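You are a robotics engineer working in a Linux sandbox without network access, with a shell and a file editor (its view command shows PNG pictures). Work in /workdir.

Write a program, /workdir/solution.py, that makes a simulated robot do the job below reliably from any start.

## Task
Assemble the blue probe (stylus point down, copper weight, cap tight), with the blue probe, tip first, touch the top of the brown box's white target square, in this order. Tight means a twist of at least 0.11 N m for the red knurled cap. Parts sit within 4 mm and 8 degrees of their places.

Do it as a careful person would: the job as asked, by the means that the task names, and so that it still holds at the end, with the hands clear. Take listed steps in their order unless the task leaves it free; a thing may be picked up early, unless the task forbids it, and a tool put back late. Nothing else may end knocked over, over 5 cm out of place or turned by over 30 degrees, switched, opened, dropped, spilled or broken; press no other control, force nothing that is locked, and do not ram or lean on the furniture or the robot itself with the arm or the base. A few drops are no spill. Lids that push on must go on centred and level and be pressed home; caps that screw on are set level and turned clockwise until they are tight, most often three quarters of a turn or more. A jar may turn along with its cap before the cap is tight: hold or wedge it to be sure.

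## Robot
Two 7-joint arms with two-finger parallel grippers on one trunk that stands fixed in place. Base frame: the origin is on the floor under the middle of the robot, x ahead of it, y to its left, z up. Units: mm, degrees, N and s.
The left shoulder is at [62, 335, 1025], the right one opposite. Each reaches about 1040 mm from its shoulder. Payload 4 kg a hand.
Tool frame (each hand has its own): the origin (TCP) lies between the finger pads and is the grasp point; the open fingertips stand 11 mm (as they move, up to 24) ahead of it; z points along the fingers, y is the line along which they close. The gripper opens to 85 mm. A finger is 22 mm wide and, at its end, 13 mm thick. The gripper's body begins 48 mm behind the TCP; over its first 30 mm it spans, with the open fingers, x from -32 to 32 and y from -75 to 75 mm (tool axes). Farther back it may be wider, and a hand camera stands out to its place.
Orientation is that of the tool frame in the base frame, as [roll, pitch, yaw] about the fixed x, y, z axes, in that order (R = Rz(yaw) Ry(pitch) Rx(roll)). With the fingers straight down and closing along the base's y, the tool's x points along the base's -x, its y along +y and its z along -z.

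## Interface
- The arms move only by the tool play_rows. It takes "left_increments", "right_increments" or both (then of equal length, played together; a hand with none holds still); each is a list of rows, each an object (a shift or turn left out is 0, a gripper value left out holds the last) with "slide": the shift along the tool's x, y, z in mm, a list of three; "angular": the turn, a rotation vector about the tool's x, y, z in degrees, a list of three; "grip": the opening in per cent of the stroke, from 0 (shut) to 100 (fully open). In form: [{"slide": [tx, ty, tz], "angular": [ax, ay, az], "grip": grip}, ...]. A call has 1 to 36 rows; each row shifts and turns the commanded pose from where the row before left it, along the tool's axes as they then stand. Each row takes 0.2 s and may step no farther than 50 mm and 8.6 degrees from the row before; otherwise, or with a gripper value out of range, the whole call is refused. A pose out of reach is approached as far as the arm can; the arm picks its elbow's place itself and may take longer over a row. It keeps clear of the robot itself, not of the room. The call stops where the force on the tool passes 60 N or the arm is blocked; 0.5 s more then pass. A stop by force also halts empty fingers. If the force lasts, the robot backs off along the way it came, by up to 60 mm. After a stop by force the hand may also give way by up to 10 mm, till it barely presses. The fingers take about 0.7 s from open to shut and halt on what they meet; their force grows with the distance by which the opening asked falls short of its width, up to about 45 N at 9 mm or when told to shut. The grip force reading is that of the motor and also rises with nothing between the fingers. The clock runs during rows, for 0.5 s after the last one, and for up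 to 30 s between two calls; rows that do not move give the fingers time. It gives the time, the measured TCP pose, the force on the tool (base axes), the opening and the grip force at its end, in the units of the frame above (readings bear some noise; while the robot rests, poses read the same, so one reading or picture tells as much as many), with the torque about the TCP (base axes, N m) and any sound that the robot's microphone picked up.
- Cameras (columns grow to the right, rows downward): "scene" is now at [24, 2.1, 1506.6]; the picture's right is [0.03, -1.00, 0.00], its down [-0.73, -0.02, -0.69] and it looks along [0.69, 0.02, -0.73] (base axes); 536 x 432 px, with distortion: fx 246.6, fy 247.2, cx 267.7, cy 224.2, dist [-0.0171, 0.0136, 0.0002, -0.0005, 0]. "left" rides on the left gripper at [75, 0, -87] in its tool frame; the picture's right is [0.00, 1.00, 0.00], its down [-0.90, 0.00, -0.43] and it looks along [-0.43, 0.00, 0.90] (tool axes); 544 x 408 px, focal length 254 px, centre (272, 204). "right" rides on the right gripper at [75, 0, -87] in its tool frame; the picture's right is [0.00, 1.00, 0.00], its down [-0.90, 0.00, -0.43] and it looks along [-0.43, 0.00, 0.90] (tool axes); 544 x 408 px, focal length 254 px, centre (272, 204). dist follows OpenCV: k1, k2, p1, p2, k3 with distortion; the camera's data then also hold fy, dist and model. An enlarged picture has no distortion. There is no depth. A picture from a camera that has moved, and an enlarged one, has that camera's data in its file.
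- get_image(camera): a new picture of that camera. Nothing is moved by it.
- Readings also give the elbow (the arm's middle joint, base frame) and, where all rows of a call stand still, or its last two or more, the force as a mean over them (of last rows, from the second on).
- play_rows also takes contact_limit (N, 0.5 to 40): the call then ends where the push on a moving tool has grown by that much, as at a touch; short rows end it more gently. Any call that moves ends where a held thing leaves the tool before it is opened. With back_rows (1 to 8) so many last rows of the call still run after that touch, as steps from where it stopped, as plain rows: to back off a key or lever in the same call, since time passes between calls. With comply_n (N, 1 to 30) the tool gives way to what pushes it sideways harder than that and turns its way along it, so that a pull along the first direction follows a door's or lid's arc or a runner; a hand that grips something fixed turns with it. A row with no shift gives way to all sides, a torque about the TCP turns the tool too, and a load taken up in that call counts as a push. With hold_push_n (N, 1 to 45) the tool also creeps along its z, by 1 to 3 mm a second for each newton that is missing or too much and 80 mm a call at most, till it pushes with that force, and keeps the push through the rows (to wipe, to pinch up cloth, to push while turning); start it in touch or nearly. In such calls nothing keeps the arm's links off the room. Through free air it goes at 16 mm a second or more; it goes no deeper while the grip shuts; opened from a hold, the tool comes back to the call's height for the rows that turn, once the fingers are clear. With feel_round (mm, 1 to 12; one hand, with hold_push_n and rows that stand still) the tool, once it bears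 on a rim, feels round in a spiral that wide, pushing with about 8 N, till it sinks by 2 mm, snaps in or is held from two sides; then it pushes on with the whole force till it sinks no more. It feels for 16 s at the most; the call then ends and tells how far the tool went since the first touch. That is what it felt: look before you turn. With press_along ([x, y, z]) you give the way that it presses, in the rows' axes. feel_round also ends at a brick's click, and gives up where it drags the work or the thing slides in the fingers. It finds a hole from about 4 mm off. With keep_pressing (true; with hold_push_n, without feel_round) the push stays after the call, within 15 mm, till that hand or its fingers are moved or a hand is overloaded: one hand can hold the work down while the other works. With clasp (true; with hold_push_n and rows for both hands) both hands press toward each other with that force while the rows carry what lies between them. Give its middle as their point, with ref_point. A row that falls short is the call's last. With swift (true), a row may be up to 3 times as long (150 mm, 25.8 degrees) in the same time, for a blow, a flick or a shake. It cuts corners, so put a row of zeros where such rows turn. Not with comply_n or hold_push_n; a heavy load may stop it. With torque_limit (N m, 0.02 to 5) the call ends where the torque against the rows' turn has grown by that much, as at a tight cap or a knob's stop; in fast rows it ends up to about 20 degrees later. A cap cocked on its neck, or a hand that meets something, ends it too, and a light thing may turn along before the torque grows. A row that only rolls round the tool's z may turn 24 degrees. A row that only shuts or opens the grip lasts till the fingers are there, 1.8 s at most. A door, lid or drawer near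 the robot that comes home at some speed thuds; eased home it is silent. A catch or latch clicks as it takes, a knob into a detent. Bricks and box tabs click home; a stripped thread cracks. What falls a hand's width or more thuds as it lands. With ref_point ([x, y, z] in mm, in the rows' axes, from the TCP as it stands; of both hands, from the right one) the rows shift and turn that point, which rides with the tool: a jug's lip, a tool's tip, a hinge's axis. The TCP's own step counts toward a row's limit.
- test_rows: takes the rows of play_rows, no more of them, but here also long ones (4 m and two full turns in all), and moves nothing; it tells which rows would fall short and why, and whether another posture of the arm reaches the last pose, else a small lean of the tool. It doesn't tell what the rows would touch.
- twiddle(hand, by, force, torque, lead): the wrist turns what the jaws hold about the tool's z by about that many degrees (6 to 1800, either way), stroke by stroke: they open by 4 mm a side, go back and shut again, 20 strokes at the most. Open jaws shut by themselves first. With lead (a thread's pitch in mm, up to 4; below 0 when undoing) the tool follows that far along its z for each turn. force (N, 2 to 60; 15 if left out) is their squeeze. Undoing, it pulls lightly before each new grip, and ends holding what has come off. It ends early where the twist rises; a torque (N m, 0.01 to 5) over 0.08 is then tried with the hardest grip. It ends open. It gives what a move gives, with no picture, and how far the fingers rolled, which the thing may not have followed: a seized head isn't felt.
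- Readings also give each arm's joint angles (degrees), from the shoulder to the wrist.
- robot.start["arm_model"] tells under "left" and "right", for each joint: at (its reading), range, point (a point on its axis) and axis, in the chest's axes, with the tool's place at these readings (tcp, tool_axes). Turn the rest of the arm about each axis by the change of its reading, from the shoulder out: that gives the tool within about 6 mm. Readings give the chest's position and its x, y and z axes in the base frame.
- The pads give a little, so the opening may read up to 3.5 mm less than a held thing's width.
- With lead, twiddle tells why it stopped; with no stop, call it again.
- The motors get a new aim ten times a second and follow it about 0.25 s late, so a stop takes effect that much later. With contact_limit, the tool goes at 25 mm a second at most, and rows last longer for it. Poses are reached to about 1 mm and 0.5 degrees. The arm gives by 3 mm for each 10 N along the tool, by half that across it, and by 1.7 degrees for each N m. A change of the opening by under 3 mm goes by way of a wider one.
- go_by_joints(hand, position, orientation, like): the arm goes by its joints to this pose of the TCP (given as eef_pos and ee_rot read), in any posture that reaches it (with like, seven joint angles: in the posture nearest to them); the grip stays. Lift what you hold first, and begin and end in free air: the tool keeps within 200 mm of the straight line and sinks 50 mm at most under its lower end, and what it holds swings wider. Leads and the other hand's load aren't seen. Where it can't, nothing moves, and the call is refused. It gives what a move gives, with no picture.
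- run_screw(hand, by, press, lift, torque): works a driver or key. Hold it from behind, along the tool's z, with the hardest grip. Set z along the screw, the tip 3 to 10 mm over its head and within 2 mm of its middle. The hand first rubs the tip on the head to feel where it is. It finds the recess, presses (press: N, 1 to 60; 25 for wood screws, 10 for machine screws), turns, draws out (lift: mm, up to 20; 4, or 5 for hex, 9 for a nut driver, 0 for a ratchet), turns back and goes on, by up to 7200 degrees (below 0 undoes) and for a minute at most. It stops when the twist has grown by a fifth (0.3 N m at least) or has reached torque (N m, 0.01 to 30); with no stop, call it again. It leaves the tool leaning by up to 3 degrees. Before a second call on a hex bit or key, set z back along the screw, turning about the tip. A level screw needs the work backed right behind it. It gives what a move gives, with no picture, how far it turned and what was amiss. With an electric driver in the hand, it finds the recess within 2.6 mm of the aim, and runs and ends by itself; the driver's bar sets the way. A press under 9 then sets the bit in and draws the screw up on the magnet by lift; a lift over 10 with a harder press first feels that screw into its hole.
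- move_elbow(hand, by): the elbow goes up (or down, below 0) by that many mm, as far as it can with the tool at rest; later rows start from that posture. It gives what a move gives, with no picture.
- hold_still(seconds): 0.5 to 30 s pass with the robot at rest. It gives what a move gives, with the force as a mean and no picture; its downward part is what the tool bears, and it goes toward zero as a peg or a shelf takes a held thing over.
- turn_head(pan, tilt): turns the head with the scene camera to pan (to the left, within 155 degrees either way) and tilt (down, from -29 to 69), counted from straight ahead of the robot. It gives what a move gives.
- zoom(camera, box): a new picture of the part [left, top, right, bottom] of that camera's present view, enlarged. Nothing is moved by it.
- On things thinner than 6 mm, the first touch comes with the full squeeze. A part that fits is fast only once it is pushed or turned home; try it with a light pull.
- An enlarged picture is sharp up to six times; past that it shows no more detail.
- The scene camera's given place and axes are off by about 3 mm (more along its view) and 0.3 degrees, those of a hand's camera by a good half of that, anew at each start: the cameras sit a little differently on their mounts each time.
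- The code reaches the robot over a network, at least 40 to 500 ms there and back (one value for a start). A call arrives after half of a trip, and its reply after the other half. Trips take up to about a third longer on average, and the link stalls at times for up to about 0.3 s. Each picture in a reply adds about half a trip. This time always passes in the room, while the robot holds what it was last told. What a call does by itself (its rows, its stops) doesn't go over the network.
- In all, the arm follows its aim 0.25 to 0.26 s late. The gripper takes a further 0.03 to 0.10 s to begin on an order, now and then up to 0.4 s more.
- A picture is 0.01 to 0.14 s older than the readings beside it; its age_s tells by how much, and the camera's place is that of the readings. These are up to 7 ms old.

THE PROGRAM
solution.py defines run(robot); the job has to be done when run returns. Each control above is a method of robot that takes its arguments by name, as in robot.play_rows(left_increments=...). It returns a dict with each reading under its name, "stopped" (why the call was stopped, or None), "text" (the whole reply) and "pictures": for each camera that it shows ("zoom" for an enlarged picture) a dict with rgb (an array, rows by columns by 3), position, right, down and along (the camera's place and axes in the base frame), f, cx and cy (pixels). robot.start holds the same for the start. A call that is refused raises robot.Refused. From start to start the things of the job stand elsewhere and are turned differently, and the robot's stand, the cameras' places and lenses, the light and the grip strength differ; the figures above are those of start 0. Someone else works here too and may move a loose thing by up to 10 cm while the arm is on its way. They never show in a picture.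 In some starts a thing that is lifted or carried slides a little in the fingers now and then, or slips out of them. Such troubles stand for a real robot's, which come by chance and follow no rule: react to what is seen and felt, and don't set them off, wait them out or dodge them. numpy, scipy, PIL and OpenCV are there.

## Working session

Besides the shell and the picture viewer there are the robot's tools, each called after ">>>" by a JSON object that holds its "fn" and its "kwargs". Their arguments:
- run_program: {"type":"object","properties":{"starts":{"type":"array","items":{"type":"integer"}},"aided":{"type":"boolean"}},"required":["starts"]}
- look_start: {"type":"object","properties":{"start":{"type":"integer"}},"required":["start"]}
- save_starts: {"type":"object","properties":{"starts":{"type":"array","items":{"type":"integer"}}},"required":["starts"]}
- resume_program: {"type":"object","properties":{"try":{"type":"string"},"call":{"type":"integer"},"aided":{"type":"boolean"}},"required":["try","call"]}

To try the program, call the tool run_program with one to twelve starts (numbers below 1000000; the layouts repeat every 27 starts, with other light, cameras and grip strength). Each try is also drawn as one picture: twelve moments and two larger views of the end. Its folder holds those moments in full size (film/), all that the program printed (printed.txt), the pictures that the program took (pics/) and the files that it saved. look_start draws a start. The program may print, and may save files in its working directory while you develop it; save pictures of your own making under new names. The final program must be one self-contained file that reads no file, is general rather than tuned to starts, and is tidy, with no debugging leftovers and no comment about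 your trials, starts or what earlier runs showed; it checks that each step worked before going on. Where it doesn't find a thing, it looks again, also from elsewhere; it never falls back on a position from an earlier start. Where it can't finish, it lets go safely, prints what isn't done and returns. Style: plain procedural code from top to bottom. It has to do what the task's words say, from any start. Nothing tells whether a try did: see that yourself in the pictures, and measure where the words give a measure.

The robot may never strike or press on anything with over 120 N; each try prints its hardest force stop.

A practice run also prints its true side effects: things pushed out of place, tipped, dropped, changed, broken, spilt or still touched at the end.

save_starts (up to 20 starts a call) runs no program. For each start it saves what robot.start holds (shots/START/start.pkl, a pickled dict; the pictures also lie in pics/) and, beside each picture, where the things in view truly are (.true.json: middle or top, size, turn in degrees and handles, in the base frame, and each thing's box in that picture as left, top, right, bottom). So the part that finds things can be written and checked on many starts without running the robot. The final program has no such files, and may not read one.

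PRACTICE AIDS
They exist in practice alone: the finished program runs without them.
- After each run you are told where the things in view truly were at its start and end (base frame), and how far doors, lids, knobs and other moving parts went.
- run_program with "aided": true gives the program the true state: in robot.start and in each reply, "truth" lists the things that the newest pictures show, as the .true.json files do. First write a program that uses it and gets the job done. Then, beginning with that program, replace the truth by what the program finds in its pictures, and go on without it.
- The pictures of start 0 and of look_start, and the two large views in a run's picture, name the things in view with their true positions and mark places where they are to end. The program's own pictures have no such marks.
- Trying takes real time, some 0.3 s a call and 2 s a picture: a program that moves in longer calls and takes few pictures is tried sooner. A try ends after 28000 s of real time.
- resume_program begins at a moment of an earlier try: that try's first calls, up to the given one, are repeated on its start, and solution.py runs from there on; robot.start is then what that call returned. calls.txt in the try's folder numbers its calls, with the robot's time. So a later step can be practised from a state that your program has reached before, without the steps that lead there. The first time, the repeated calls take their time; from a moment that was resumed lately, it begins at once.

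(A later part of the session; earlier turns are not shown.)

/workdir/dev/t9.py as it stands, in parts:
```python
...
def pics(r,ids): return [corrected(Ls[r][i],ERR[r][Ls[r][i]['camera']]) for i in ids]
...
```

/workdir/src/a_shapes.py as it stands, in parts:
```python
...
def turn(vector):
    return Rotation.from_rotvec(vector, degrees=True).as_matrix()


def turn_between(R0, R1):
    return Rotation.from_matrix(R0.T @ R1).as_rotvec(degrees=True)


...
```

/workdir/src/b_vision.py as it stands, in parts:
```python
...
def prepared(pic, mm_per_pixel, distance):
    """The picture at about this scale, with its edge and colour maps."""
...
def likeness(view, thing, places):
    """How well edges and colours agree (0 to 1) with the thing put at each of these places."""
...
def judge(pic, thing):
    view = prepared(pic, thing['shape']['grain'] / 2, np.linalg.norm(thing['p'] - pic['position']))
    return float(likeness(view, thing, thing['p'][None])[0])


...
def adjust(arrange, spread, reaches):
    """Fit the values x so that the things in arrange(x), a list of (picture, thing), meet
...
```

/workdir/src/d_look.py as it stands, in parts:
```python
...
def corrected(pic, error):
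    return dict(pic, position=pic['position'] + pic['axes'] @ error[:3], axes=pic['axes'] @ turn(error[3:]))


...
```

```bash
cd /workdir; cat src/e_handle.py
```

```text
# ---------------------------------------------------------------- choosing poses

# Per part: its width, how far down its axis the pads reach, how far ahead of the TCP its axis passes,
# the angles between fingers and axis at which it can be fitted, and the length and force of its fit.
GRIPS = dict(stylus=dict(shape=STYLUS, width=14, down_to=-3, ahead=17.5, angles=range(20, 101, 10), entry=11, force=4),
             weight=dict(shape=WEIGHT, width=14, down_to=-2, ahead=17.5, angles=range(20, 101, 10), entry=11, force=4),
             cap=dict(shape=CAP, width=31, down_to=-5, ahead=12, angles=range(0, 101, 10), entry=6.5, force=4),
             probe=dict(shape=CLOSED_PROBE, width=26, down_to=-9, ahead=12, angles=[85], entry=19, force=12))
CELL, FIELD = 2.0, 500  # the height maps' mesh, and how far they reach round the stand


def dark_table(pic):
    rgb = cv2.blur(pic['rgb'], (3, 3)).astype(np.float32)
    brightness = rgb.max(axis=2)
    dark = (brightness < 1.9 * np.percentile(brightness, 20)) & (rgb.min(axis=2) > 0.55 * brightness - 5)
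    return cv2.morphologyEx(dark.astype(np.float32), cv2.MORPH_CLOSE, np.ones((5, 5)))


def uncluttered(pic):
    """The pixels that show the dark table, or the brown floor and box."""
    brown = cv2.blur(colour_maps(pic['rgb'])['brown'], (9, 9)) > 0.3
    return np.maximum(dark_table(pic), cv2.morphologyEx(brown.astype(np.float32), cv2.MORPH_OPEN, np.ones((45, 45))))


def map_heights(target=None):
    """Height maps of what the hands must miss, each with a price for every point that dips in."""
    table, stand, box = WORLD['table'], WORLD['stand']['p'], WORLD['box']
    steps = np.arange(-FIELD, FIELD, CELL)
    ground = np.dstack([*np.meshgrid(stand[0] + steps, stand[1] + steps), np.full((len(steps),) * 2, table)])
    radius = np.linalg.norm((ground - stand)[..., :2], axis=-1)
    known = np.select([radius < 16, radius < 20, within(BOX, (ground + UP * 30 - box['p']) @ box['R'])],
                      [60 if WORLD.get('stand_empty') else 113, 60, 66])

    # Whatever else stands out from the table is taken to be as tall as the pictures allow.
    levels, pic = np.arange(4, 37, 8), WORLD['survey']
    room = cv2.distanceTransform((sample(dark_table(pic), project(pic, ground)) > 0.5).astype(np.uint8), cv2.DIST_L2, 3)
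    WORLD['room'] = list(zip(ground[::12, ::12].reshape(-1, 3), room[::12, ::12].ravel() * CELL))
    clutter = 1 - uncluttered(pic)
    solid = np.array([sample(clutter, project(pic, ground + UP * h)) > 0.5 for h in levels])
    for pic in target['views'] if target else ():
        empty = uncluttered(pic) * pic['free']
        paint_over(empty, edges_in(pic, target)[1], 1)
        solid &= [sample(empty, project(pic, ground + UP * h)) < 0.5 for h in levels]
    unknown = (solid * levels[:, None, None]).max(axis=0)

    def widened(heights, mm):
        kernel = cv2.getStructuringElement(cv2.MORPH_ELLIPSE, (2 * int(mm / CELL) + 1,) * 2)
        heights = cv2.dilate(heights.astype(np.float32), kernel)
        heights += mm * (heights > 0)
        if target and 34 < target['p'][2] - table < 80:     # what it rests on is not in the way
            support = 30 if target['p'][2] - table < 64 else 60
            heights[(heights > support) & (heights < support + 22)] = support
        return table + heights

    WORLD['heights'] = [(widened(known, 4), 3.0), (widened(known, 14), 0.02),
                        (widened(unknown, 2), 0.8), (widened(unknown, 6), 0.2), (widened(unknown, 10), 0.02)]


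def hand_points(opening):
    points = []
    for low, high in hand_blocks(opening):
        mesh = 7 if high[2] > 0 else 14
        grid = np.meshgrid(*(np.linspace(a, b, int((b - a) / mesh) + 2) for a, b in zip(low, high)))
        points.append(np.column_stack([g.ravel() for g in grid]))
    return np.vstack(points)


def effort(hand, p, R, points):
    """How awkward a pose is for the arm, how crowded it is there, and whether it has failed before."""
    strain = posture(hand, p, R)[0]
    if strain < np.inf:
        points = p + points @ R.T
        cells = (points - WORLD['stand']['p'] + FIELD)[:, :2] / CELL + 0.5
        column, row = np.clip(cells, 0, 2 * FIELD / CELL - 1).astype(int).T
        strain += sum(price * np.sum(points[:, 2] < heights[row, column]) for heights, price in WORLD['heights'])
        strain += sum(4 for h, q, Q in WORLD['failed'] if h == hand and np.linalg.norm(p - q) < 15 and np.trace(R.T @ Q) > 2.8)
    return strain


def upright_at(hand, goal, offset, angle, points):
    """The easiest pose that holds a part upright at the goal: (effort, p, R)."""
    poses = [(goal - R @ offset, R) for R in (frame(heading, angle) for heading in range(0, 360, 10))]
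    return min(((effort(hand, p, R, points), p, R) for p, R in poses), key=lambda option: option[0])


def grip_offset(name, angle, ahead):
    """Where a part's origin lies in tool axes when it is gripped at this angle."""
    c, s = np.cos(np.radians(angle)), np.sin(np.radians(angle))
    pad_end = (finger_reach(GRIPS[name]['width']) - 4 - ahead) * c + 7 * s + 4
    return UP * ahead - np.array([s, 0, -c]) * (GRIPS[name]['down_to'] + pad_end)


def openings(width):
    """The usual and a narrow opening for a part, with the hand's points and a price for each."""
    return [(width + spare, hand_points(width + spare), price) for spare, price in ((18, 0), (8, 2))]


def bite_above(radius, R):
    """How far the fingertips may pass a lying part's axis and stay above what it rests on."""
    room = radius - 1.5 - 7 * abs(R[2, 0]) - (radius + 18) * abs(R[2, 1])
    return (room - 4) / -R[2, 2] + 4


def grasps(name, thing, angle):
    """The poses that grip a part at this angle, and how far the fingertips pass its axis in each."""
    width, axis = GRIPS[name]['width'], thing['R'][:, 2]
    upright = abs(axis[2]) > 0.95
    for x, y, z in [UP] if upright else [axis, -axis] if name == 'weight' else [axis]:
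        for spin in range(0, 360, 10):
            R = tilted(np.degrees(np.arctan2(y, x)), np.degrees(np.arccos(z))) @ frame(spin, angle)
            if upright or R[2, 2] < -0.6:
                bite = min(finger_reach(width) - GRIPS[name]['ahead'], np.inf if upright else bite_above(width / 2, R))
                yield thing['p'] - R @ grip_offset(name, angle, finger_reach(width) - bite), R, bite


def plan_grasp(name, thing, goal, angles):
    """The easiest way to take a part such that it can go upright to the goal, if there is one:
    (the effort of the taking alone, hand, p, R, opening)."""
    options, choices = [], openings(GRIPS[name]['width'])
    for hand in SIDE:
        for angle in angles:
            later = upright_at(hand, goal, grip_offset(name, angle, GRIPS[name]['ahead']), angle, choices[0][1])[0]
            for p, R, bite in grasps(name, thing, angle):
                for opening, points, price in choices:
                    now = price + effort(hand, p, R, points) + max(5.5 - bite, 0) ** 3
                    options.append((now + later + (angle / 45) ** 2, now, hand, p, R, opening))
    return min(options, key=lambda option: option[0], default=[np.inf] * 2)[1:]


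def plan_shift(name, thing):
    """The easiest way to take a lying part at all, across it anywhere or by its ends; as plan_grasp."""
    radius, axis = GRIPS[name]['width'] / 2, thing['R'][:, 2]
    heading = np.degrees(np.arctan2(axis[1], axis[0]))
    holds = [(thing['p'] + axis * along, heading, 2 * radius) for along in dict(weight=(-10, 0, 10), probe=(-24, -12, 0)).get(name, [0])]
    if name in ('weight', 'cap'):
        holds += [(thing['p'] + np.cross(axis, UP) * aside, heading + 90, -2 * lower_end(thing)) for aside in (-6, 0, 6)]
    options = []
    for middle, heading, width in holds:
        for opening, points, price in openings(width):
            for R in (frame(heading + flip, tilt) for flip in (0, 180) for tilt in range(-30, 51, 10)):
                p = middle - R[:, 2] * (finger_reach(width) - min(bite_above(radius, R), 10))
                options += [(price + effort(hand, p, R, points), hand, p, R, opening) for hand in SIDE]
    return min(options, key=lambda option: option[0])


# ---------------------------------------------------------------- taking and placing

def in_tool_axes(hand, thing):
    p, R = tool_pose(hand)
    return dict(thing, p=(thing['p'] - p) @ R, R=R.T @ thing['R'])


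def held_thing(hand):
    p, R = tool_pose(hand)
    return dict(HELD[hand], p=p + R @ HELD[hand]['p'], R=R @ HELD[hand]['R'])


def held_angle(hand):
    x, _, z = HELD[hand]['R'][:, 2]
    return np.degrees(np.arctan2(x, -z))


def still_held(hand):
    return hand in HELD and gap(hand) > HELD[hand]['width'] - 4


def insist_held(hand):
    if not still_held(hand):
        raise Setback(f'the {HELD[hand]["name"]} has left the fingers')


def approach(robot, hand, p, R):
    """Go over a pose to work at, and note it, so that it can be shunned if the work fails."""
    WORLD['trying'] = [(hand, p, R)]
    go_over(robot, hand, p, R)


def lower_to(robot, hand, p, R):
    """Go down to a pose, giving up at a touch on the way."""
    if not slide(robot, hand, p, R, step=5, contact_limit=5):
        if np.linalg.norm(tool_pose(hand)[0] - p) > 3:
            raise Setback(f'the {hand} hand was stopped on its way down')
        shift(robot, hand, UP)


def close_on(robot, hand, name):
    grip(robot, hand, 0)
    if not any(size - 4 < gap(hand) < size + 2.5 for size in (GRIPS[name]['width'], -2 * lower_end(GRIPS[name]))):
        raise Setback(f'the fingers did not close on the {name}')


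def take(robot, name, thing, hand, p, R, opening):
    """Grip a part at the planned pose, after a last look at it, and lift it."""
    park(robot, other(hand))
    approach(robot, hand, p, R)
    grip(robot, hand, max(opening, 32))
    lower_to(robot, hand, p + UP * 30, R)
    now = refine(thing, [photograph(robot, hand, thing['p'], 110)], (2, 2, 0.3, 1, 1, 2))
    if now['score'] < SURE * 0.7 or np.linalg.norm(now['p'] - thing['p']) > 4:
        raise Setback(f'the {name} is no longer where it was')
    if opening < 32:
        grip(robot, hand, opening)
    p = p + now['p'] - thing['p']
    lower_to(robot, hand, p, R)
    settle(robot, hand, p)
    close_on(robot, hand, name)

    # The closing fingers centre the part and square it to their pads.
    held = in_tool_axes(hand, now)
    x, y, z = held['R'][:, 2] * (np.sign(held['R'][0, 2]) if name == 'weight' else 1)
    axes = held['R'] if abs(y) > 0.7 else turn([0, np.degrees(np.arctan2(x, z)), 0])
    HELD[hand] = dict(name=name, shape=GRIPS[name]['shape'], p=held['p'] * [1, 0, 1], R=axes,
                      width=gap(hand), opening=opening, came_from=(now['p'], R @ axes))
    glide(robot, hand, AIM[hand][0] + UP * (20 - lower_end(HELD[hand]) / 2), R, step=8)


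def lay_down(robot, hand, R):
    """Lay the held part on its side where the table has room, with the tool turned to R."""
    points, here = hand_points(HELD[hand]['opening']), AIM[hand][0]
    options = []
    for place, room in WORLD['room']:
        if room > 25:
            p = place + UP * HELD[hand]['width'] / 2 - R @ HELD[hand]['p']
            options.append((effort(hand, p + UP * 3, R, points) + max(70 - room, 0) / 4 + np.linalg.norm(p - here) / 100, p))
    if not options:
        raise Setback('there is no room on the table')
    p = min(options, key=lambda option: option[0])[1]
    approach(robot, hand, p, R)
    lower_to(robot, hand, p + UP * 15, R)
    slide(robot, hand, p - UP * 3, step=2, contact_limit=3)
    WORLD[HELD[hand]['name']] = dict(p=p)
    let_go(robot, hand)


def pick_up(robot, name, thing, goal):
    """Take a part that has been located and is to go to the goal. Returns the hand that holds it.
    If it rests so that it can't be taken for that, it is only laid down better for the next try."""
    map_heights(thing)
    axis = thing['R'][:, 2]
    capsized, lying = name == 'cap' and axis[2] < -0.95, abs(axis[2]) <= 0.95
    cost, *grasp = plan_grasp(name, thing, goal, [50] if capsized else GRIPS[name]['angles'])
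    shift_cost, *shift_grasp = plan_shift(name, thing) if lying else [np.inf]
    if min(cost, shift_cost) > 100:
        raise Setback(f'no hand can get at the {name}')
    awkward = shift_cost + 4 < cost
    hand, p, R, opening = shift_grasp if awkward else grasp
    take(robot, name, thing, hand, p, R, opening)
    if capsized or awkward:
        lay_down(robot, hand, R @ turn([0, -85 * capsized, 0]))
        raise Setback(f'the {name} had to be laid down for a new grip')
    return hand


def side_view_pose(hand):
    """The best pose from which the free hand can see the part in this one: (effort, p, R)."""
    looker, thing, (p, R) = other(hand), held_thing(hand), tool_pose(hand)
    own_sight = unit(thing['p'] - hand_view(hand, p, R)['position'])
    holder, points = dict(blocks=[(*block, None) for block in hand_blocks(gap(hand))]), hand_points(85)
    options = []
    for axes in (frame(heading, tilt) for heading in range(0, 360, 10) for tilt in (55, 70, 85)):
        q, Q = above(looker, thing['p'] - axes @ [40, 0, 170], axes)
        view = hand_view(looker, q, Q)
        edges = thing['p'] + edges_in(view, thing)[0] @ thing['R'].T
        sights = edges[:, None] + (view['position'] - edges)[:, None] * np.linspace(0.01, 0.7, 30)[:, None]
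        hidden = within(holder, (sights - p) @ R).any(axis=1) | (off_centre(view, edges) > 0.9)
        crowded = within(holder, (q + points @ Q.T - p) @ R, 40).any()
        alike = (own_sight @ unit(thing['p'] - view['position'])) ** 2
        options.append((posture(looker, q, Q)[0] + 12 * hidden.mean() + 5 * alike + 100 * crowded, q, Q))
    return min(options, key=lambda option: option[0])


def fit_in_fingers(thing, pics, across):
    """A held part fitted to the pictures; it may have slid along the pads and swung between them."""
    plane = np.column_stack([np.cross(across, thing['R'][:, 2]), across, thing['R'][:, 2]])
    shifts = np.array([[x, 0, z] for x in range(-10, 11) for z in range(-14, 15)]) @ plane.T
    views = [prepared(pic, thing['shape']['grain'], np.linalg.norm(thing['p'] - pic['position'])) for pic in pics]
    guesses = []
    for swing in range(-30, 31, 2):
        swung = dict(thing, R=turn(across * swing) @ thing['R'])
        merit = np.mean([likeness(view, swung, thing['p'] + shifts) for view in views], axis=0)
        merit -= 0.01 * np.sqrt(np.sum(shifts ** 2, axis=1) + (swing / 2) ** 2)
        guesses.append(dict(swung, p=thing['p'] + shifts[merit.argmax()], merit=merit.max()))
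    best = max(guesses, key=lambda guess: guess['merit'])
    return refine(best, pics, (0.8, 0.5, 0.8, 1, 2, 0.5), (2, 2, 1.5, 1, 1), axes=plane)


def check_grip(robot, hand):
    """Make sure that the part is still in the fingers, and measure with both cameras how it sits."""
    looker, thing, pics = other(hand), held_thing(hand), []
    middle = thing['p'] + thing['R'][:, 2] * lower_end(thing) / 4
    width = 50 - 1.3 * lower_end(thing)
    cost, p, R = side_view_pose(hand)
    if cost < 100 and attempt(robot, go_over, looker, p, R):
        pics.append(photograph(robot, looker, middle, width, hide_hand=False))
        blot_out(pics[0], hand, np.linalg.norm(thing['p'] - pics[0]['position']))
    pics.append(photograph(robot, hand, middle, width, hide_hand=False))
    park(robot, looker)
    insist_held(hand)
    fit = fit_in_fingers(held_thing(hand), pics, tool_pose(hand)[1][:, 1])
    if max(judge(pic, fit) for pic in pics) > SURE * 0.7:
        HELD[hand] = in_tool_axes(hand, fit)


def pose_for(hand, place, axes):
    """The tool's pose that brings the held part to this place, with these axes."""
    R = axes @ HELD[hand]['R'].T
    return place - R @ HELD[hand]['p'], R


def upright_pose(hand, goal):
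    """The tool's pose that holds the part upright at the goal, from the side that suits the arm best."""
    R = upright_at(hand, goal, HELD[hand]['p'], held_angle(hand), hand_points(HELD[hand]['opening']))[2]
    return pose_for(hand, goal, R @ turn([0, 180 - held_angle(hand), 0]))


def hover(robot, hand, p, R):
    """Carry the held part till it hangs clear above a pose."""
    approach(robot, hand, p, R)
    glide(robot, hand, p + UP * (15 - lower_end(HELD[hand])), R, step=10)
    insist_held(hand)


def bring_over(robot, hand, goal):
    """Carry the held part upright over the goal. Returns the tool's place for the goal."""
    approach(robot, hand, *upright_pose(hand, goal))
    check_grip(robot, hand)
    p, R = upright_pose(hand, goal)
    hover(robot, hand, p, R)
    return p


def goes_in(robot, hand, place):
    """Lower the held part once, down to the tool's place or till it bears on a rim."""
    name = HELD[hand]['name']
    entry, force = GRIPS[name]['entry'], GRIPS[name]['force']
    slide(robot, hand, place + UP * (entry + 3), step=5, contact_limit=4)
    insist_held(hand)
    if tool_pose(hand)[0][2] > place[2] + entry + 9:
        raise Setback(f'the {name} was stopped above its place')
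    settle(robot, hand, place)
    shift(robot, hand, UP * (place[2] - 2 - AIM[hand][0][2]), step=1.5, contact_limit=force)
    insist_held(hand)
    return tool_pose(hand)[0][2] < place[2] + min(entry / 2, 4)


def fit_into(robot, hand, goal):
    """Bring the held part to the goal; where it bears on a rim, measure anew and try round about.
    Returns False, with the part on the rim above the goal, if it goes in nowhere."""
    for radius, count in ((0, 1), (1.7, 6), (3, 8)):
        p = bring_over(robot, hand, goal)
        if any(goes_in(robot, hand, place) for place in [p] + round_about(p, radius, count)):
            return True
    return goes_in(robot, hand, p)


def let_go(robot, hand):
    grip(robot, hand, HELD[hand]['opening'] if still_held(hand) else gap(hand) + 8)
    HELD.pop(hand, None)
    wait(robot)
    glide(robot, hand, AIM[hand][0] + UP * 35, AIM[hand][1], step=10)


def put_back(robot, hand):
    """Return the held part to where it was taken."""
    rise(robot, hand)
    check_grip(robot, hand)
    p, R = pose_for(hand, *HELD[hand]['came_from'])
    hover(robot, hand, p, R)
    slide(robot, hand, p, step=4, contact_limit=4)
    let_go(robot, hand)


def clear_away(robot, hand):
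    """Empty the hand without dropping anything, and park it."""
    if still_held(hand):
        slide(robot, hand, np.append(AIM[hand][0][:2], WORLD['table']), step=5, contact_limit=4)
    elif hand in HELD:
        WORLD[HELD[hand]['name']] = dict(p=tool_pose(hand)[0])
        del HELD[hand]
    if hand in HELD or (READINGS[hand + '_finger_force'] > 8 and gap(hand) > 3):
        let_go(robot, hand)
    park(robot, hand)
```

```bash
cd /workdir; cat src/f_job.py; cat dev/harness.py; cat dev/fitv.py; cat dev/t26.py
```

```text
# ---------------------------------------------------------------- the job

def uppermost_part(robot):
    """What shows in the barrel from straight above: 'nothing', the 'stylus', the 'weight', or a 'stuck' part."""
    mouth = WORLD['stand']['p'] + UP * MOUTH
    hand = nearer_hand(mouth)
    park(robot, other(hand))
    R = view_pose(hand, mouth, 0, 25)[1]
    go_over(robot, hand, np.append((mouth - R @ CAMERAS[hand]['position'])[:2], clear_height(hand, R)), R)
    pic = photograph(robot, hand, mouth, 40)
    rgb = cv2.blur(pic['rgb'], (5, 5))

    def colours(depth, radii):
        return sample(rgb, project(pic, np.array([round_about(mouth - UP * depth, r, 36) for r in radii]))).astype(float)

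    # A dark gap runs all round a part that has sunk in; one that is stuck in the mouth covers it.
    darkest = colours(0, np.arange(5.4, 8.3, 0.2)).max(axis=2).min(axis=0)
    if np.percentile(darkest, 92) > 0.6 * np.median(colours(0, [9.8])):
        return 'stuck'
    red, _, blue = colours(50, [4.6])[0].T
    blueness = np.median((blue - red) / (blue + red + 10))
    return 'nothing' if blueness > 0.36 else 'weight' if blueness < -0.14 else 'stylus'


def insert(robot, name):
    """Drop the stylus or the weight into the barrel."""
    uppermost = uppermost_part(robot)
    if uppermost == name:
        return
    spot(robot, 'box')
    goal = WORLD['stand']['p'] + UP * (MOUTH + 1.5 - GRIPS[name]['down_to'])
    stuck = uppermost == 'stuck' and inspect(robot, 'stuck ' + name, goal)
    hand = pick_up(robot, name, stuck or locate(robot, name), goal)
    if not fit_into(robot, hand, goal):
        raise Setback(f'the {name} does not go into the barrel')
    let_go(robot, hand)
    WORLD[name] = dict(p=goal)
    if uppermost_part(robot) != name:
        raise Setback(f'the {name} has not sunk into the barrel')


def insert_stylus(robot):
    insert(robot, 'stylus')


def insert_weight(robot):
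    insert(robot, 'weight')


def cap_height(cap):
    """How high the cap sits over the origin of the probe's stand, if it is level and on its axis."""
    if cap is None or cap['R'][2, 2] < np.cos(np.radians(7)):
        return np.inf
    x, y, z = cap['p'] - WORLD['stand']['p']
    return z if np.hypot(x, y) < 3 else np.inf


def cap_on_stand(robot):
    return inspect(robot, 'cap', WORLD['stand']['p'] + UP * CAP_SET)


def set_cap(robot, cap):
    goal = WORLD['stand']['p'] + UP * CAP_SET
    hand = pick_up(robot, 'cap', cap, goal)
    fit_into(robot, hand, goal)
    let_go(robot, hand)
    WORLD['cap'] = dict(p=goal)
    if cap_height(cap_on_stand(robot)) > CAP_SET + 2.5:
        raise Setback('the cap does not sit on its thread')


def plan_hands():
    """Which hand turns the cap, its pose above it, and the other hand's pose beside the barrel."""
    stand, points = WORLD['stand']['p'], hand_points(48)
    plans = []
    for hand in SIDE:
        over = upright_at(hand, stand + UP * CAP_SET, grip_offset('cap', 0, 12), 0, points)
        beside = upright_at(other(hand), stand, grip_offset('probe', 85, 12), 85, points)
        plans.append((over[0] + beside[0], hand, over[1:], beside[1:]))
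    return min(plans, key=lambda plan: plan[0])[1:]


def reach_round(robot, hand, p, R):
    approach(robot, hand, p, R)
    grip(robot, hand, 48)
    lower_to(robot, hand, p, R)
    settle(robot, hand, p)


def twist(robot, hand, by):
    """Turn the cap. Returns True once it has taken the tightening torque."""
    READINGS.update(robot.twiddle(hand=hand, by=by, force=25, torque=0.2 if by > 0 else 0.4, lead=float(np.copysign(1.5, by))))
    AIM[hand] = tool_pose(hand)
    return 'rose to the torque' in READINGS['text']


def tighten_cap(robot):
    """One hand holds the barrel while the other screws the cap down."""
    spot(robot, 'box')
    map_heights()
    turner, over, beside = plan_hands()
    holder = other(turner)
    reach_round(robot, holder, *beside)
    close_on(robot, holder, 'probe')
    reach_round(robot, turner, *over)
    if WORLD.pop('cap_cocked', False):
        twist(robot, turner, -360)
    tight = any(twist(robot, turner, 1080) for _ in range(4))
    let_go(robot, turner)
    park(robot, turner)
    grip(robot, holder, 48)
    height = cap_height(cap_on_stand(robot))
    if not tight or height > (CAP_SET + CAP_TIGHT) / 2:
        WORLD['cap_cocked'] = tight
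        raise Setback('the cap is not screwed home')


def close_probe(robot):
    spot(robot, 'box')
    cap = locate(robot, 'cap')
    if cap_height(cap) > CAP_SET + 2.5:
        set_cap(robot, cap)
    tighten_cap(robot)


def find_probe(robot):
    """The assembled probe: in its stand, or else wherever it lies."""
    cap = cap_on_stand(robot)
    WORLD['stand_empty'] = cap_height(cap) == np.inf
    if WORLD['stand_empty']:
        return locate(robot, 'probe')
    return dict(shape=CLOSED_PROBE, p=cap['p'] - UP * CAP_TIGHT, R=np.eye(3), views=cap['views'])


def check_tip_over(robot, hand, square):
    """Make sure, looking between the fingers, that the square lies under the probe's tip."""
    pic = photograph(robot, hand, square['p'], 90, hide_hand=False)
    insist_held(hand)
    probe = held_thing(hand)
    paint_over(pic['free'], edges_in(pic, probe)[1], 0)
    now = refine(square, [pic], (3, 3, 0.3, 1, 1, 3))
    tip = probe['p'] + probe['R'][:, 2] * lower_end(probe)
    if now['score'] < SURE * 0.6 or np.linalg.norm((tip - now['p'])[:2]) > 8:
        raise Setback('the white square is not under the tip')


def touch_square(robot):
    probe = find_probe(robot)
    box = spot(robot, 'box')
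    WORLD.setdefault('square', box)
    square = locate(robot, 'square')
    goal = square['p'] - UP * lower_end(probe)
    hand = pick_up(robot, 'probe', probe, goal)
    p = bring_over(robot, hand, goal)
    lower_to(robot, hand, p + UP * 8, AIM[hand][1])
    check_tip_over(robot, hand, square)

    # The stylus slides some mm into the barrel before it bears on the weight and the cap.
    felt = not slide(robot, hand, p - UP * 18, step=2, contact_limit=3)
    insist_held(hand)
    if not felt or tool_pose(hand)[0][2] > p[2] + 2:
        raise Setback('the tip did not meet the square at its height')
    press_down(robot, hand, 3)
    check_tip_over(robot, hand, square)


def stow_probe(robot):
    home = WORLD['stand']['p']
    hand = next(iter(HELD), None)
    if hand is None:
        spot(robot, 'box')
        probe = find_probe(robot)
        if np.linalg.norm(probe['p'] - home) < 4:
            return
        hand = pick_up(robot, 'probe', probe, home)
    if not fit_into(robot, hand, home):
        raise Setback('the probe does not go into its stand')
    let_go(robot, hand)
    WORLD['probe'] = dict(p=home)
    if cap_height(cap_on_stand(robot)) > CAP_TIGHT + 3:
        raise Setback('the probe does not sit in its stand')


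STEPS = [(calibrate, 'find the probe'), (insert_stylus, 'put the stylus in'), (insert_weight, 'put the weight in'),
         (close_probe, 'screw the cap on'), (touch_square, 'touch the white square'), (stow_probe, 'put the probe back')]


def withdraw(robot):
    """Set down what is still held, and get both hands clear, the upper one first."""
    for hand in sorted(SIDE, key=lambda h: -AIM[h][0][2]):
        if still_held(hand):
            attempt(robot, put_back, hand)
        attempt(robot, clear_away, hand)


def run(robot):
    begin(robot)
    for number, (step, _) in enumerate(STEPS):
        for _ in range(6):
            WORLD['trying'] = []
            if attempt(robot, step):
                break
            WORLD['failed'] += WORLD['trying']
            withdraw(robot)
        else:
            print('Not done:', ', '.join(task for _, task in STEPS[number:]))
            return
    withdraw(robot)
    print('Done: the probe is assembled, has touched the white square and stands in its holder.')


# ======== development harness (not part of the final program)
import pickle as _pk, time as _time, traceback as _tb
_LOG=[]; _TXT=[]; _T={}
_TN={'stylus':('steel stylus',27),'weight':('copper weight',0),'cap':('red knurled cap',0),'stand':('blue probe',9),'probe':('blue probe',9),'box':('brown test box',30),'square':('white target square',2.5)}
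def _say(*a): _TXT.append(f"{READINGS.get('clock',0):6.1f} "+' '.join(str(x) for x in a))
def _r(v,n=1): return np.round(np.array(v,float),n).tolist()
def _err(name,t):
    if t is None: return 'None'
    n,z=_TN[name]; tr=_T.get(n); a=t['R'][:,2]
    s=f"{name} p{_r(t['p'])} tilt {np.degrees(np.arccos(np.clip(a[2],-1,1))):.1f} score {t.get('score',0):.2f}"
    if tr: s+=f" ERR{_r(t['p']-a*z-tr['centre'])} truetilt {tr['tilt']}"
    return s
class _Robot:
    def __init__(s,r): s.r=r; s.start=r.start; s.Refused=r.Refused; s.n=0
    def __getattr__(s,k):
        def call(**kw):
            s.n+=1
            try: r=getattr(s.r,k)(**kw)
            except s.Refused as e: _say(f'#{s.n} REFUSED',k,e); raise
            if 'truth' in r: _T.update({t['name']:t for t in r['truth']})
            h=kw.get('hand') or next((x.split('_')[0] for x in kw if x.endswith('increments')),None)
            if k=='test_rows': _say(f'   #{s.n} test',h,'SHORT '+r['text'][:200] if 'would fall short' in r['text'] else 'ok')
            elif h:
                ex=[l[:230] for l in r['text'].split('\n') if not l.startswith(('left_','right_','chest','head','clock')) and 'joints allow' not in l]
                _TXT.append(f"{r['clock']:6.1f}    #{s.n} {k[:4]} {h[0]} {r[h+'_eef_pos']} {_r(r[h+'_ee_rot'],0)} F{r[h+'_contact_force']} gap {r[h+'_finger_gap']} j{[int(x) for x in r[h+'_joint angles']]} {ex or ''}")
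            return r
        return call
def _slim(t): return {k:v for k,v in t.items() if k!='views'} if isinstance(t,dict) else t
def _wrap(name,after):
    f=globals()[name]
    def g(*a,**k):
        r=f(*a,**k); after(r,*a,**k); return r
    globals()[name]=g
import sys as _sys
def _caller():
    f=_sys._getframe(); out=[]
    while f:
        if f.f_code.co_name not in ('g','_caller','_photo','<listcomp>','<lambda>','call') and f.f_code.co_filename==_caller.__code__.co_filename: out.append(f.f_code.co_name)
        f=f.f_back
    return out
def _photo(pic,robot,camera,point,width,**k):
    pic['id']=len(_LOG)
    _LOG.append(dict({k:pic[k] for k in ('position','axes','f','centre')},png=cv2.imencode('.png',pic['rgb'])[1],free=cv2.imencode('.png',(pic['free']*255).astype(np.uint8))[1],camera=camera,point=point,truth=dict(_T),by=_caller(),fits=[],table=WORLD['table'],
        tool={h:tool_pose(h) for h in SIDE},gap={h:gap(h) for h in SIDE},held={h:dict(v) for h,v in HELD.items()},world={k:_slim(v) for k,v in WORLD.items() if k not in('survey','heights','room')}))
    _say(f"pic {pic['id']} {camera} {'<'.join(_caller()[:3])}")
def _refined(t,thing,pics,*a,**k):
    for p in pics:
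        if 'id' in p: _LOG[p['id']]['fits'].append(_slim(t))
_wrap('photograph',_photo); _wrap('refine',_refined)
_wrap('spot',lambda t,robot,name:_say('spot',_err(name,t)))
_wrap('inspect',lambda t,robot,name,p:_say('inspect',_r(p,0),_err(name,t)))
def _inhand(h):
    n,z=_TN[HELD[h]['name']]; tr=_T.get(n); p,R=tool_pose(h)
    return f"true_inhand{_r((tr['centre']+held_thing(h)['R'][:,2]*z-p)@R)}" if tr else ''
_STATES={}
def _step(f):
    def g(robot):
        st=(dict(AIM),dict(HELD),{k:_slim(v) for k,v in WORLD.items() if k not in('survey','heights','room')},{c:dict(v,rgb=np.zeros(v['rgb'].shape[:2]+(0,))) for c,v in CAMERAS.items()})
        _STATES[robot.n]=(f.__name__,_pk.dumps(st)); _say('=== STEP',f.__name__,'after call',robot.n)
        r=f(robot)
        if f.__name__=='calibrate': _say('calib',_err('stand',WORLD['stand']),{c:_r(CAMERAS[c]['error'],2) for c in CAMERAS})
        return r
    g.__name__=f.__name__; return g
STEPS[:]=[(_step(f),t) for f,t in STEPS]
def _resume(name,state,until=None):
    b=begin
    def again(robot):
        b(robot); a,h,w,c=_pk.loads(state); AIM.update(a); HELD.update(h); WORLD.update(w); [CAMERAS[k].update(v) for k,v in c.items()]
    globals()['begin']=again
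    names=[f.__name__ for f,_ in STEPS]; STEPS[:]=STEPS[names.index(name):names.index(until)+1 if until else None]
_wrap('check_grip',lambda t,robot,h:_say('grip',_r(HELD[h]['p']),round(held_angle(h),1),_inhand(h),_err(HELD[h]['name'],held_thing(h))))
_wrap('pick_up',lambda h,*a:_say('lifted',_r(HELD[h]['p']),round(held_angle(h),1),_inhand(h)))
_wrap('cap_on_stand',lambda t,*a:_say('cap_on',_r(t['p']-WORLD['stand']['p']) if t else ''))
_wrap('uppermost_part',lambda t,*a:_say('uppermost',t))
for _n in ('plan_grasp','plan_shift'): _wrap(_n,lambda t,*a,_n=_n:_say(_n,_r(t[0]),*((t[1],_r(t[2]),'z',_r(t[3][:,2],2),'x',_r(t[3][:,0],2),t[4]) if len(t)>1 else ())))
_print=print
def print(*a): _say('PRINT',*a); _print(f"{READINGS.get('clock',0):.0f}s",*a)
_run=run
def run(robot):
    t0=_time.time(); c0=_time.process_time(); r=_Robot(robot)
    try: _run(r)
    except Exception: _say(_tb.format_exc()); _print(_tb.format_exc()[-600:])
    _print(f'{r.n} calls {len(_LOG)} pics real {_time.time()-t0:.0f}s cpu {_time.process_time()-c0:.0f}s')
    open('log.txt','w').write('\n'.join(_TXT)+'\n'); _pk.dump(_LOG,open('log.pkl','wb')); _pk.dump(_STATES,open('states.pkl','wb'))
def new_fit(thing, pics, across):
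    plane = np.column_stack([np.cross(across, thing['R'][:, 2]), across, thing['R'][:, 2]])
    shifts = np.array([[x, 0, z] for x in range(-10, 11) for z in range(-14, 15)]) @ plane.T
    guesses = []
    for swing in range(-30, 31, 2):
        swung, merit = dict(thing, R=turn(across * swing) @ thing['R']), 0
        for pic, coarse in zip(pics, (0.8, 1.6)):
            view = prepared(pic, thing['shape']['grain'] * coarse, np.linalg.norm(thing['p'] - pic['position']))
            merit = merit + likeness(view, swung, thing['p'] + shifts)
        guesses.append(dict(swung, p=thing['p'] + shifts[merit.argmax()], merit=merit.max()))
    guesses.sort(key=lambda guess: -guess['merit'])
    def fit(start, give, sway, bonus):
        def arrange(x):
            moved = dict(start, p=start['p'] + plane @ x[:3], R=turn(plane @ x[3:6]) @ start['R'])
            return [(pics[0], moved)] + [(corrected(pic, np.r_[x[6:], 0, 0, 0, 0]), moved) for pic in pics[1:]]
        spread = np.array([give, 0.3, give, 1, sway, 0.1, 1.2, 1.2])
        x = adjust(arrange, spread, np.array([3, 2, 1.5, 1, 1]) * thing['shape']['grain'])
        pairs = arrange(x)
        return dict(pairs[0][1], score=np.mean([judge(*pair) for pair in pairs]) + bonus - 0.005 * np.sum((x / spread) ** 2))
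    fits = [fit(thing, 0.35, 0.7, 0.04)] + [fit(g, 2, 3, 0) for g in guesses[:4]]
    return max(fits, key=lambda f: f['score'])
exec(open('/workdir/dev/v.py').read())
for f in ('c_motion','d_look','e_handle'): exec(open(f'/workdir/src/{f}.py').read())
from multiprocessing import Pool
def cases(pat):
    out=[]
    for run in sorted(glob.glob('/workdir/runs/'+pat)):
        L=load(os.path.basename(run))
        for e in L:
            if e['by'][0]!='check_grip' or e['camera'] not in e['held']: continue
            h=e['camera']; s=L[e['id']-1]; s=s if s['by'][0]=='check_grip' and s['camera']!=h else None
            tr=e['truth'].get(TN[e['held'][h]['name']])
            if tr and e['gap'][h]>e['held'][h]['width']-4: out.append((os.path.basename(run),e,s,tr))
    return out
def setup(e,s):
    h=e['camera']; p,R=e['tool'][h]
    READINGS.update({h+'_eef_pos':p,h+'_ee_rot':Rotation.from_matrix(R).as_euler('xyz',degrees=True),h+'_finger_gap':e['gap'][h]}); HELD.clear(); HELD[h]=dict(e['held'][h])
    t=held_thing(h)
    if s is not None: blot_out(s,h,np.linalg.norm(t['p']-s['position']))
    return h,t,R
def err(t,tr,R):
    d=t['p']-t['R'][:,2]*TZ[t['name']]-tr['centre']; y=R[:,1]; x=np.cross(y,UP)
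    tl=np.degrees(np.arccos(abs(t['R'][2,2]))); return np.array([d@x,d@y,d[2],tl-min(tr['tilt'],180-tr['tilt'])])
exec(open('/workdir/dev/fitv.py').read())
C=cases(sys.argv[1])
def one(i):
    run,e,s,tr=C[i]; h,t,R=setup(e,s); pics=[e]+([s] if s is not None else []); out=[err(t,tr,R)]
    base=new_fit(t,pics,R[:,1]); out+=[err(e['fits'][-1],tr,R),err(base,tr,R)]
    for sunk,sw in ((4,0),(0,7),(3,-12)):
        f=new_fit(dict(t,p=t['p']+UP*sunk,R=turn(R[:,1]*sw)@t['R']),pics,R[:,1]); d=err(f,tr,R); d[3]=np.linalg.norm(turn_between(f['R'],base['R'])[:2]); out.append(d)
    side=abs(unit(t['p']-s['position'])@R[:,1]) if s is not None else -1
    return np.array(out),f"{run[2:]} {e['id']} {t['name']} {side:.2f}"
with Pool(4) as P: res=P.map(one,range(len(C)))
np.set_printoptions(precision=1,suppress=True,linewidth=200)
for n in ('stylus','weight','cap','probe'):
    A=np.array([a for a,t in res if n in t and np.abs(a[2,:3]).max()<20]); print(n,len(A),'rms prior/logged/new/sunk/swung/both',*np.sqrt((A**2).mean(0)))
for a,t in res:
    if np.abs(a[2:,[0,1]]).max()>1.5 or np.abs(a[2:,3]).max()>3 or np.abs(a[2:,2]).max()>2.5: print(t,*a)
```

```bash
cd /workdir; cat > dev/fitv.py <<'EOF'
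def new_fit(thing, pics, across):
    plane = np.column_stack([np.cross(across, thing['R'][:, 2]), across, thing['R'][:, 2]])
    shifts = np.array([[x, 0, z] for x in range(-10, 11) for z in range(-14, 15)]) @ plane.T
    guesses = []
    for swing in range(-30, 31, 2):
        swung = dict(thing, R=turn(across * swing) @ thing['R'])
        merit = -0.01 * np.hypot(np.linalg.norm(shifts, axis=1), swing / 2)
        for pic, coarse in zip(pics, (0.8, 1.6)):
            view = prepared(pic, thing['shape']['grain'] * coarse, np.linalg.norm(thing['p'] - pic['position']))
            merit = merit + likeness(view, swung, thing['p'] + shifts) / len(pics)
        guesses.append(dict(swung, p=thing['p'] + shifts[merit.argmax()], merit=merit.max()))
    guesses.sort(key=lambda guess: -guess['merit'])
    def fit(start, give, sway, bonus):
        def arrange(x):
            moved = dict(start, p=start['p'] + plane @ x[:3], R=turn(plane @ x[3:6]) @ start['R'])
            return [(pics[0], moved)] + [(corrected(pic, np.r_[x[6:], 0, 0, 0, 0]), moved) for pic in pics[1:]]
        spread = np.array([give, 0.3, give, 1, sway, 0.1, 1.2, 1.2])
        x = adjust(arrange, spread, np.array([3, 2, 1.5, 1, 1]) * thing['shape']['grain'])
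        pairs = arrange(x)
        m = pairs[0][1]
        far = np.hypot(np.linalg.norm(m['p'] - thing['p']), np.linalg.norm(turn_between(m['R'], thing['R'])) / 2)
        return dict(m, score=np.mean([judge(*pair) for pair in pairs]) + bonus - 0.005 * np.sum((x / spread) ** 2) - 0.01 * far)
    fits = [fit(thing, 0.35, 0.7, 0.04)] + [fit(g, 2, 3, 0) for g in guesses[:3]]
    return max(fits, key=lambda f: f['score'])
EOF
ls runs | tail -30; time python dev/t26.py '0[12][0289]*'
```

```text
012_start9
013_start0
014_start1
014_start10
014_start2
014_start5
015_start13
015_start2
015_start22
015_start5
016_start2
017_start2
018_start10
018_start12
018_start13
018_start2
018_start23
018_start5
019_start10
020_start10
020_start14
020_start15
020_start23
021_start10
022_start10
022_start16
022_start17
022_start18
022_start19
022_start20Traceback (most recent call last):
  File "/workdir/dev/t26.py", line 24, in <module>
    C=cases(sys.argv[1])
  File "/workdir/dev/t26.py", line 7, in cases
    L=load(os.path.basename(run))
  File "<string>", line 22, in load
IndexError: list index out of range

real	0m0.676s
user	0m0.696s
sys	0m0.115s
```

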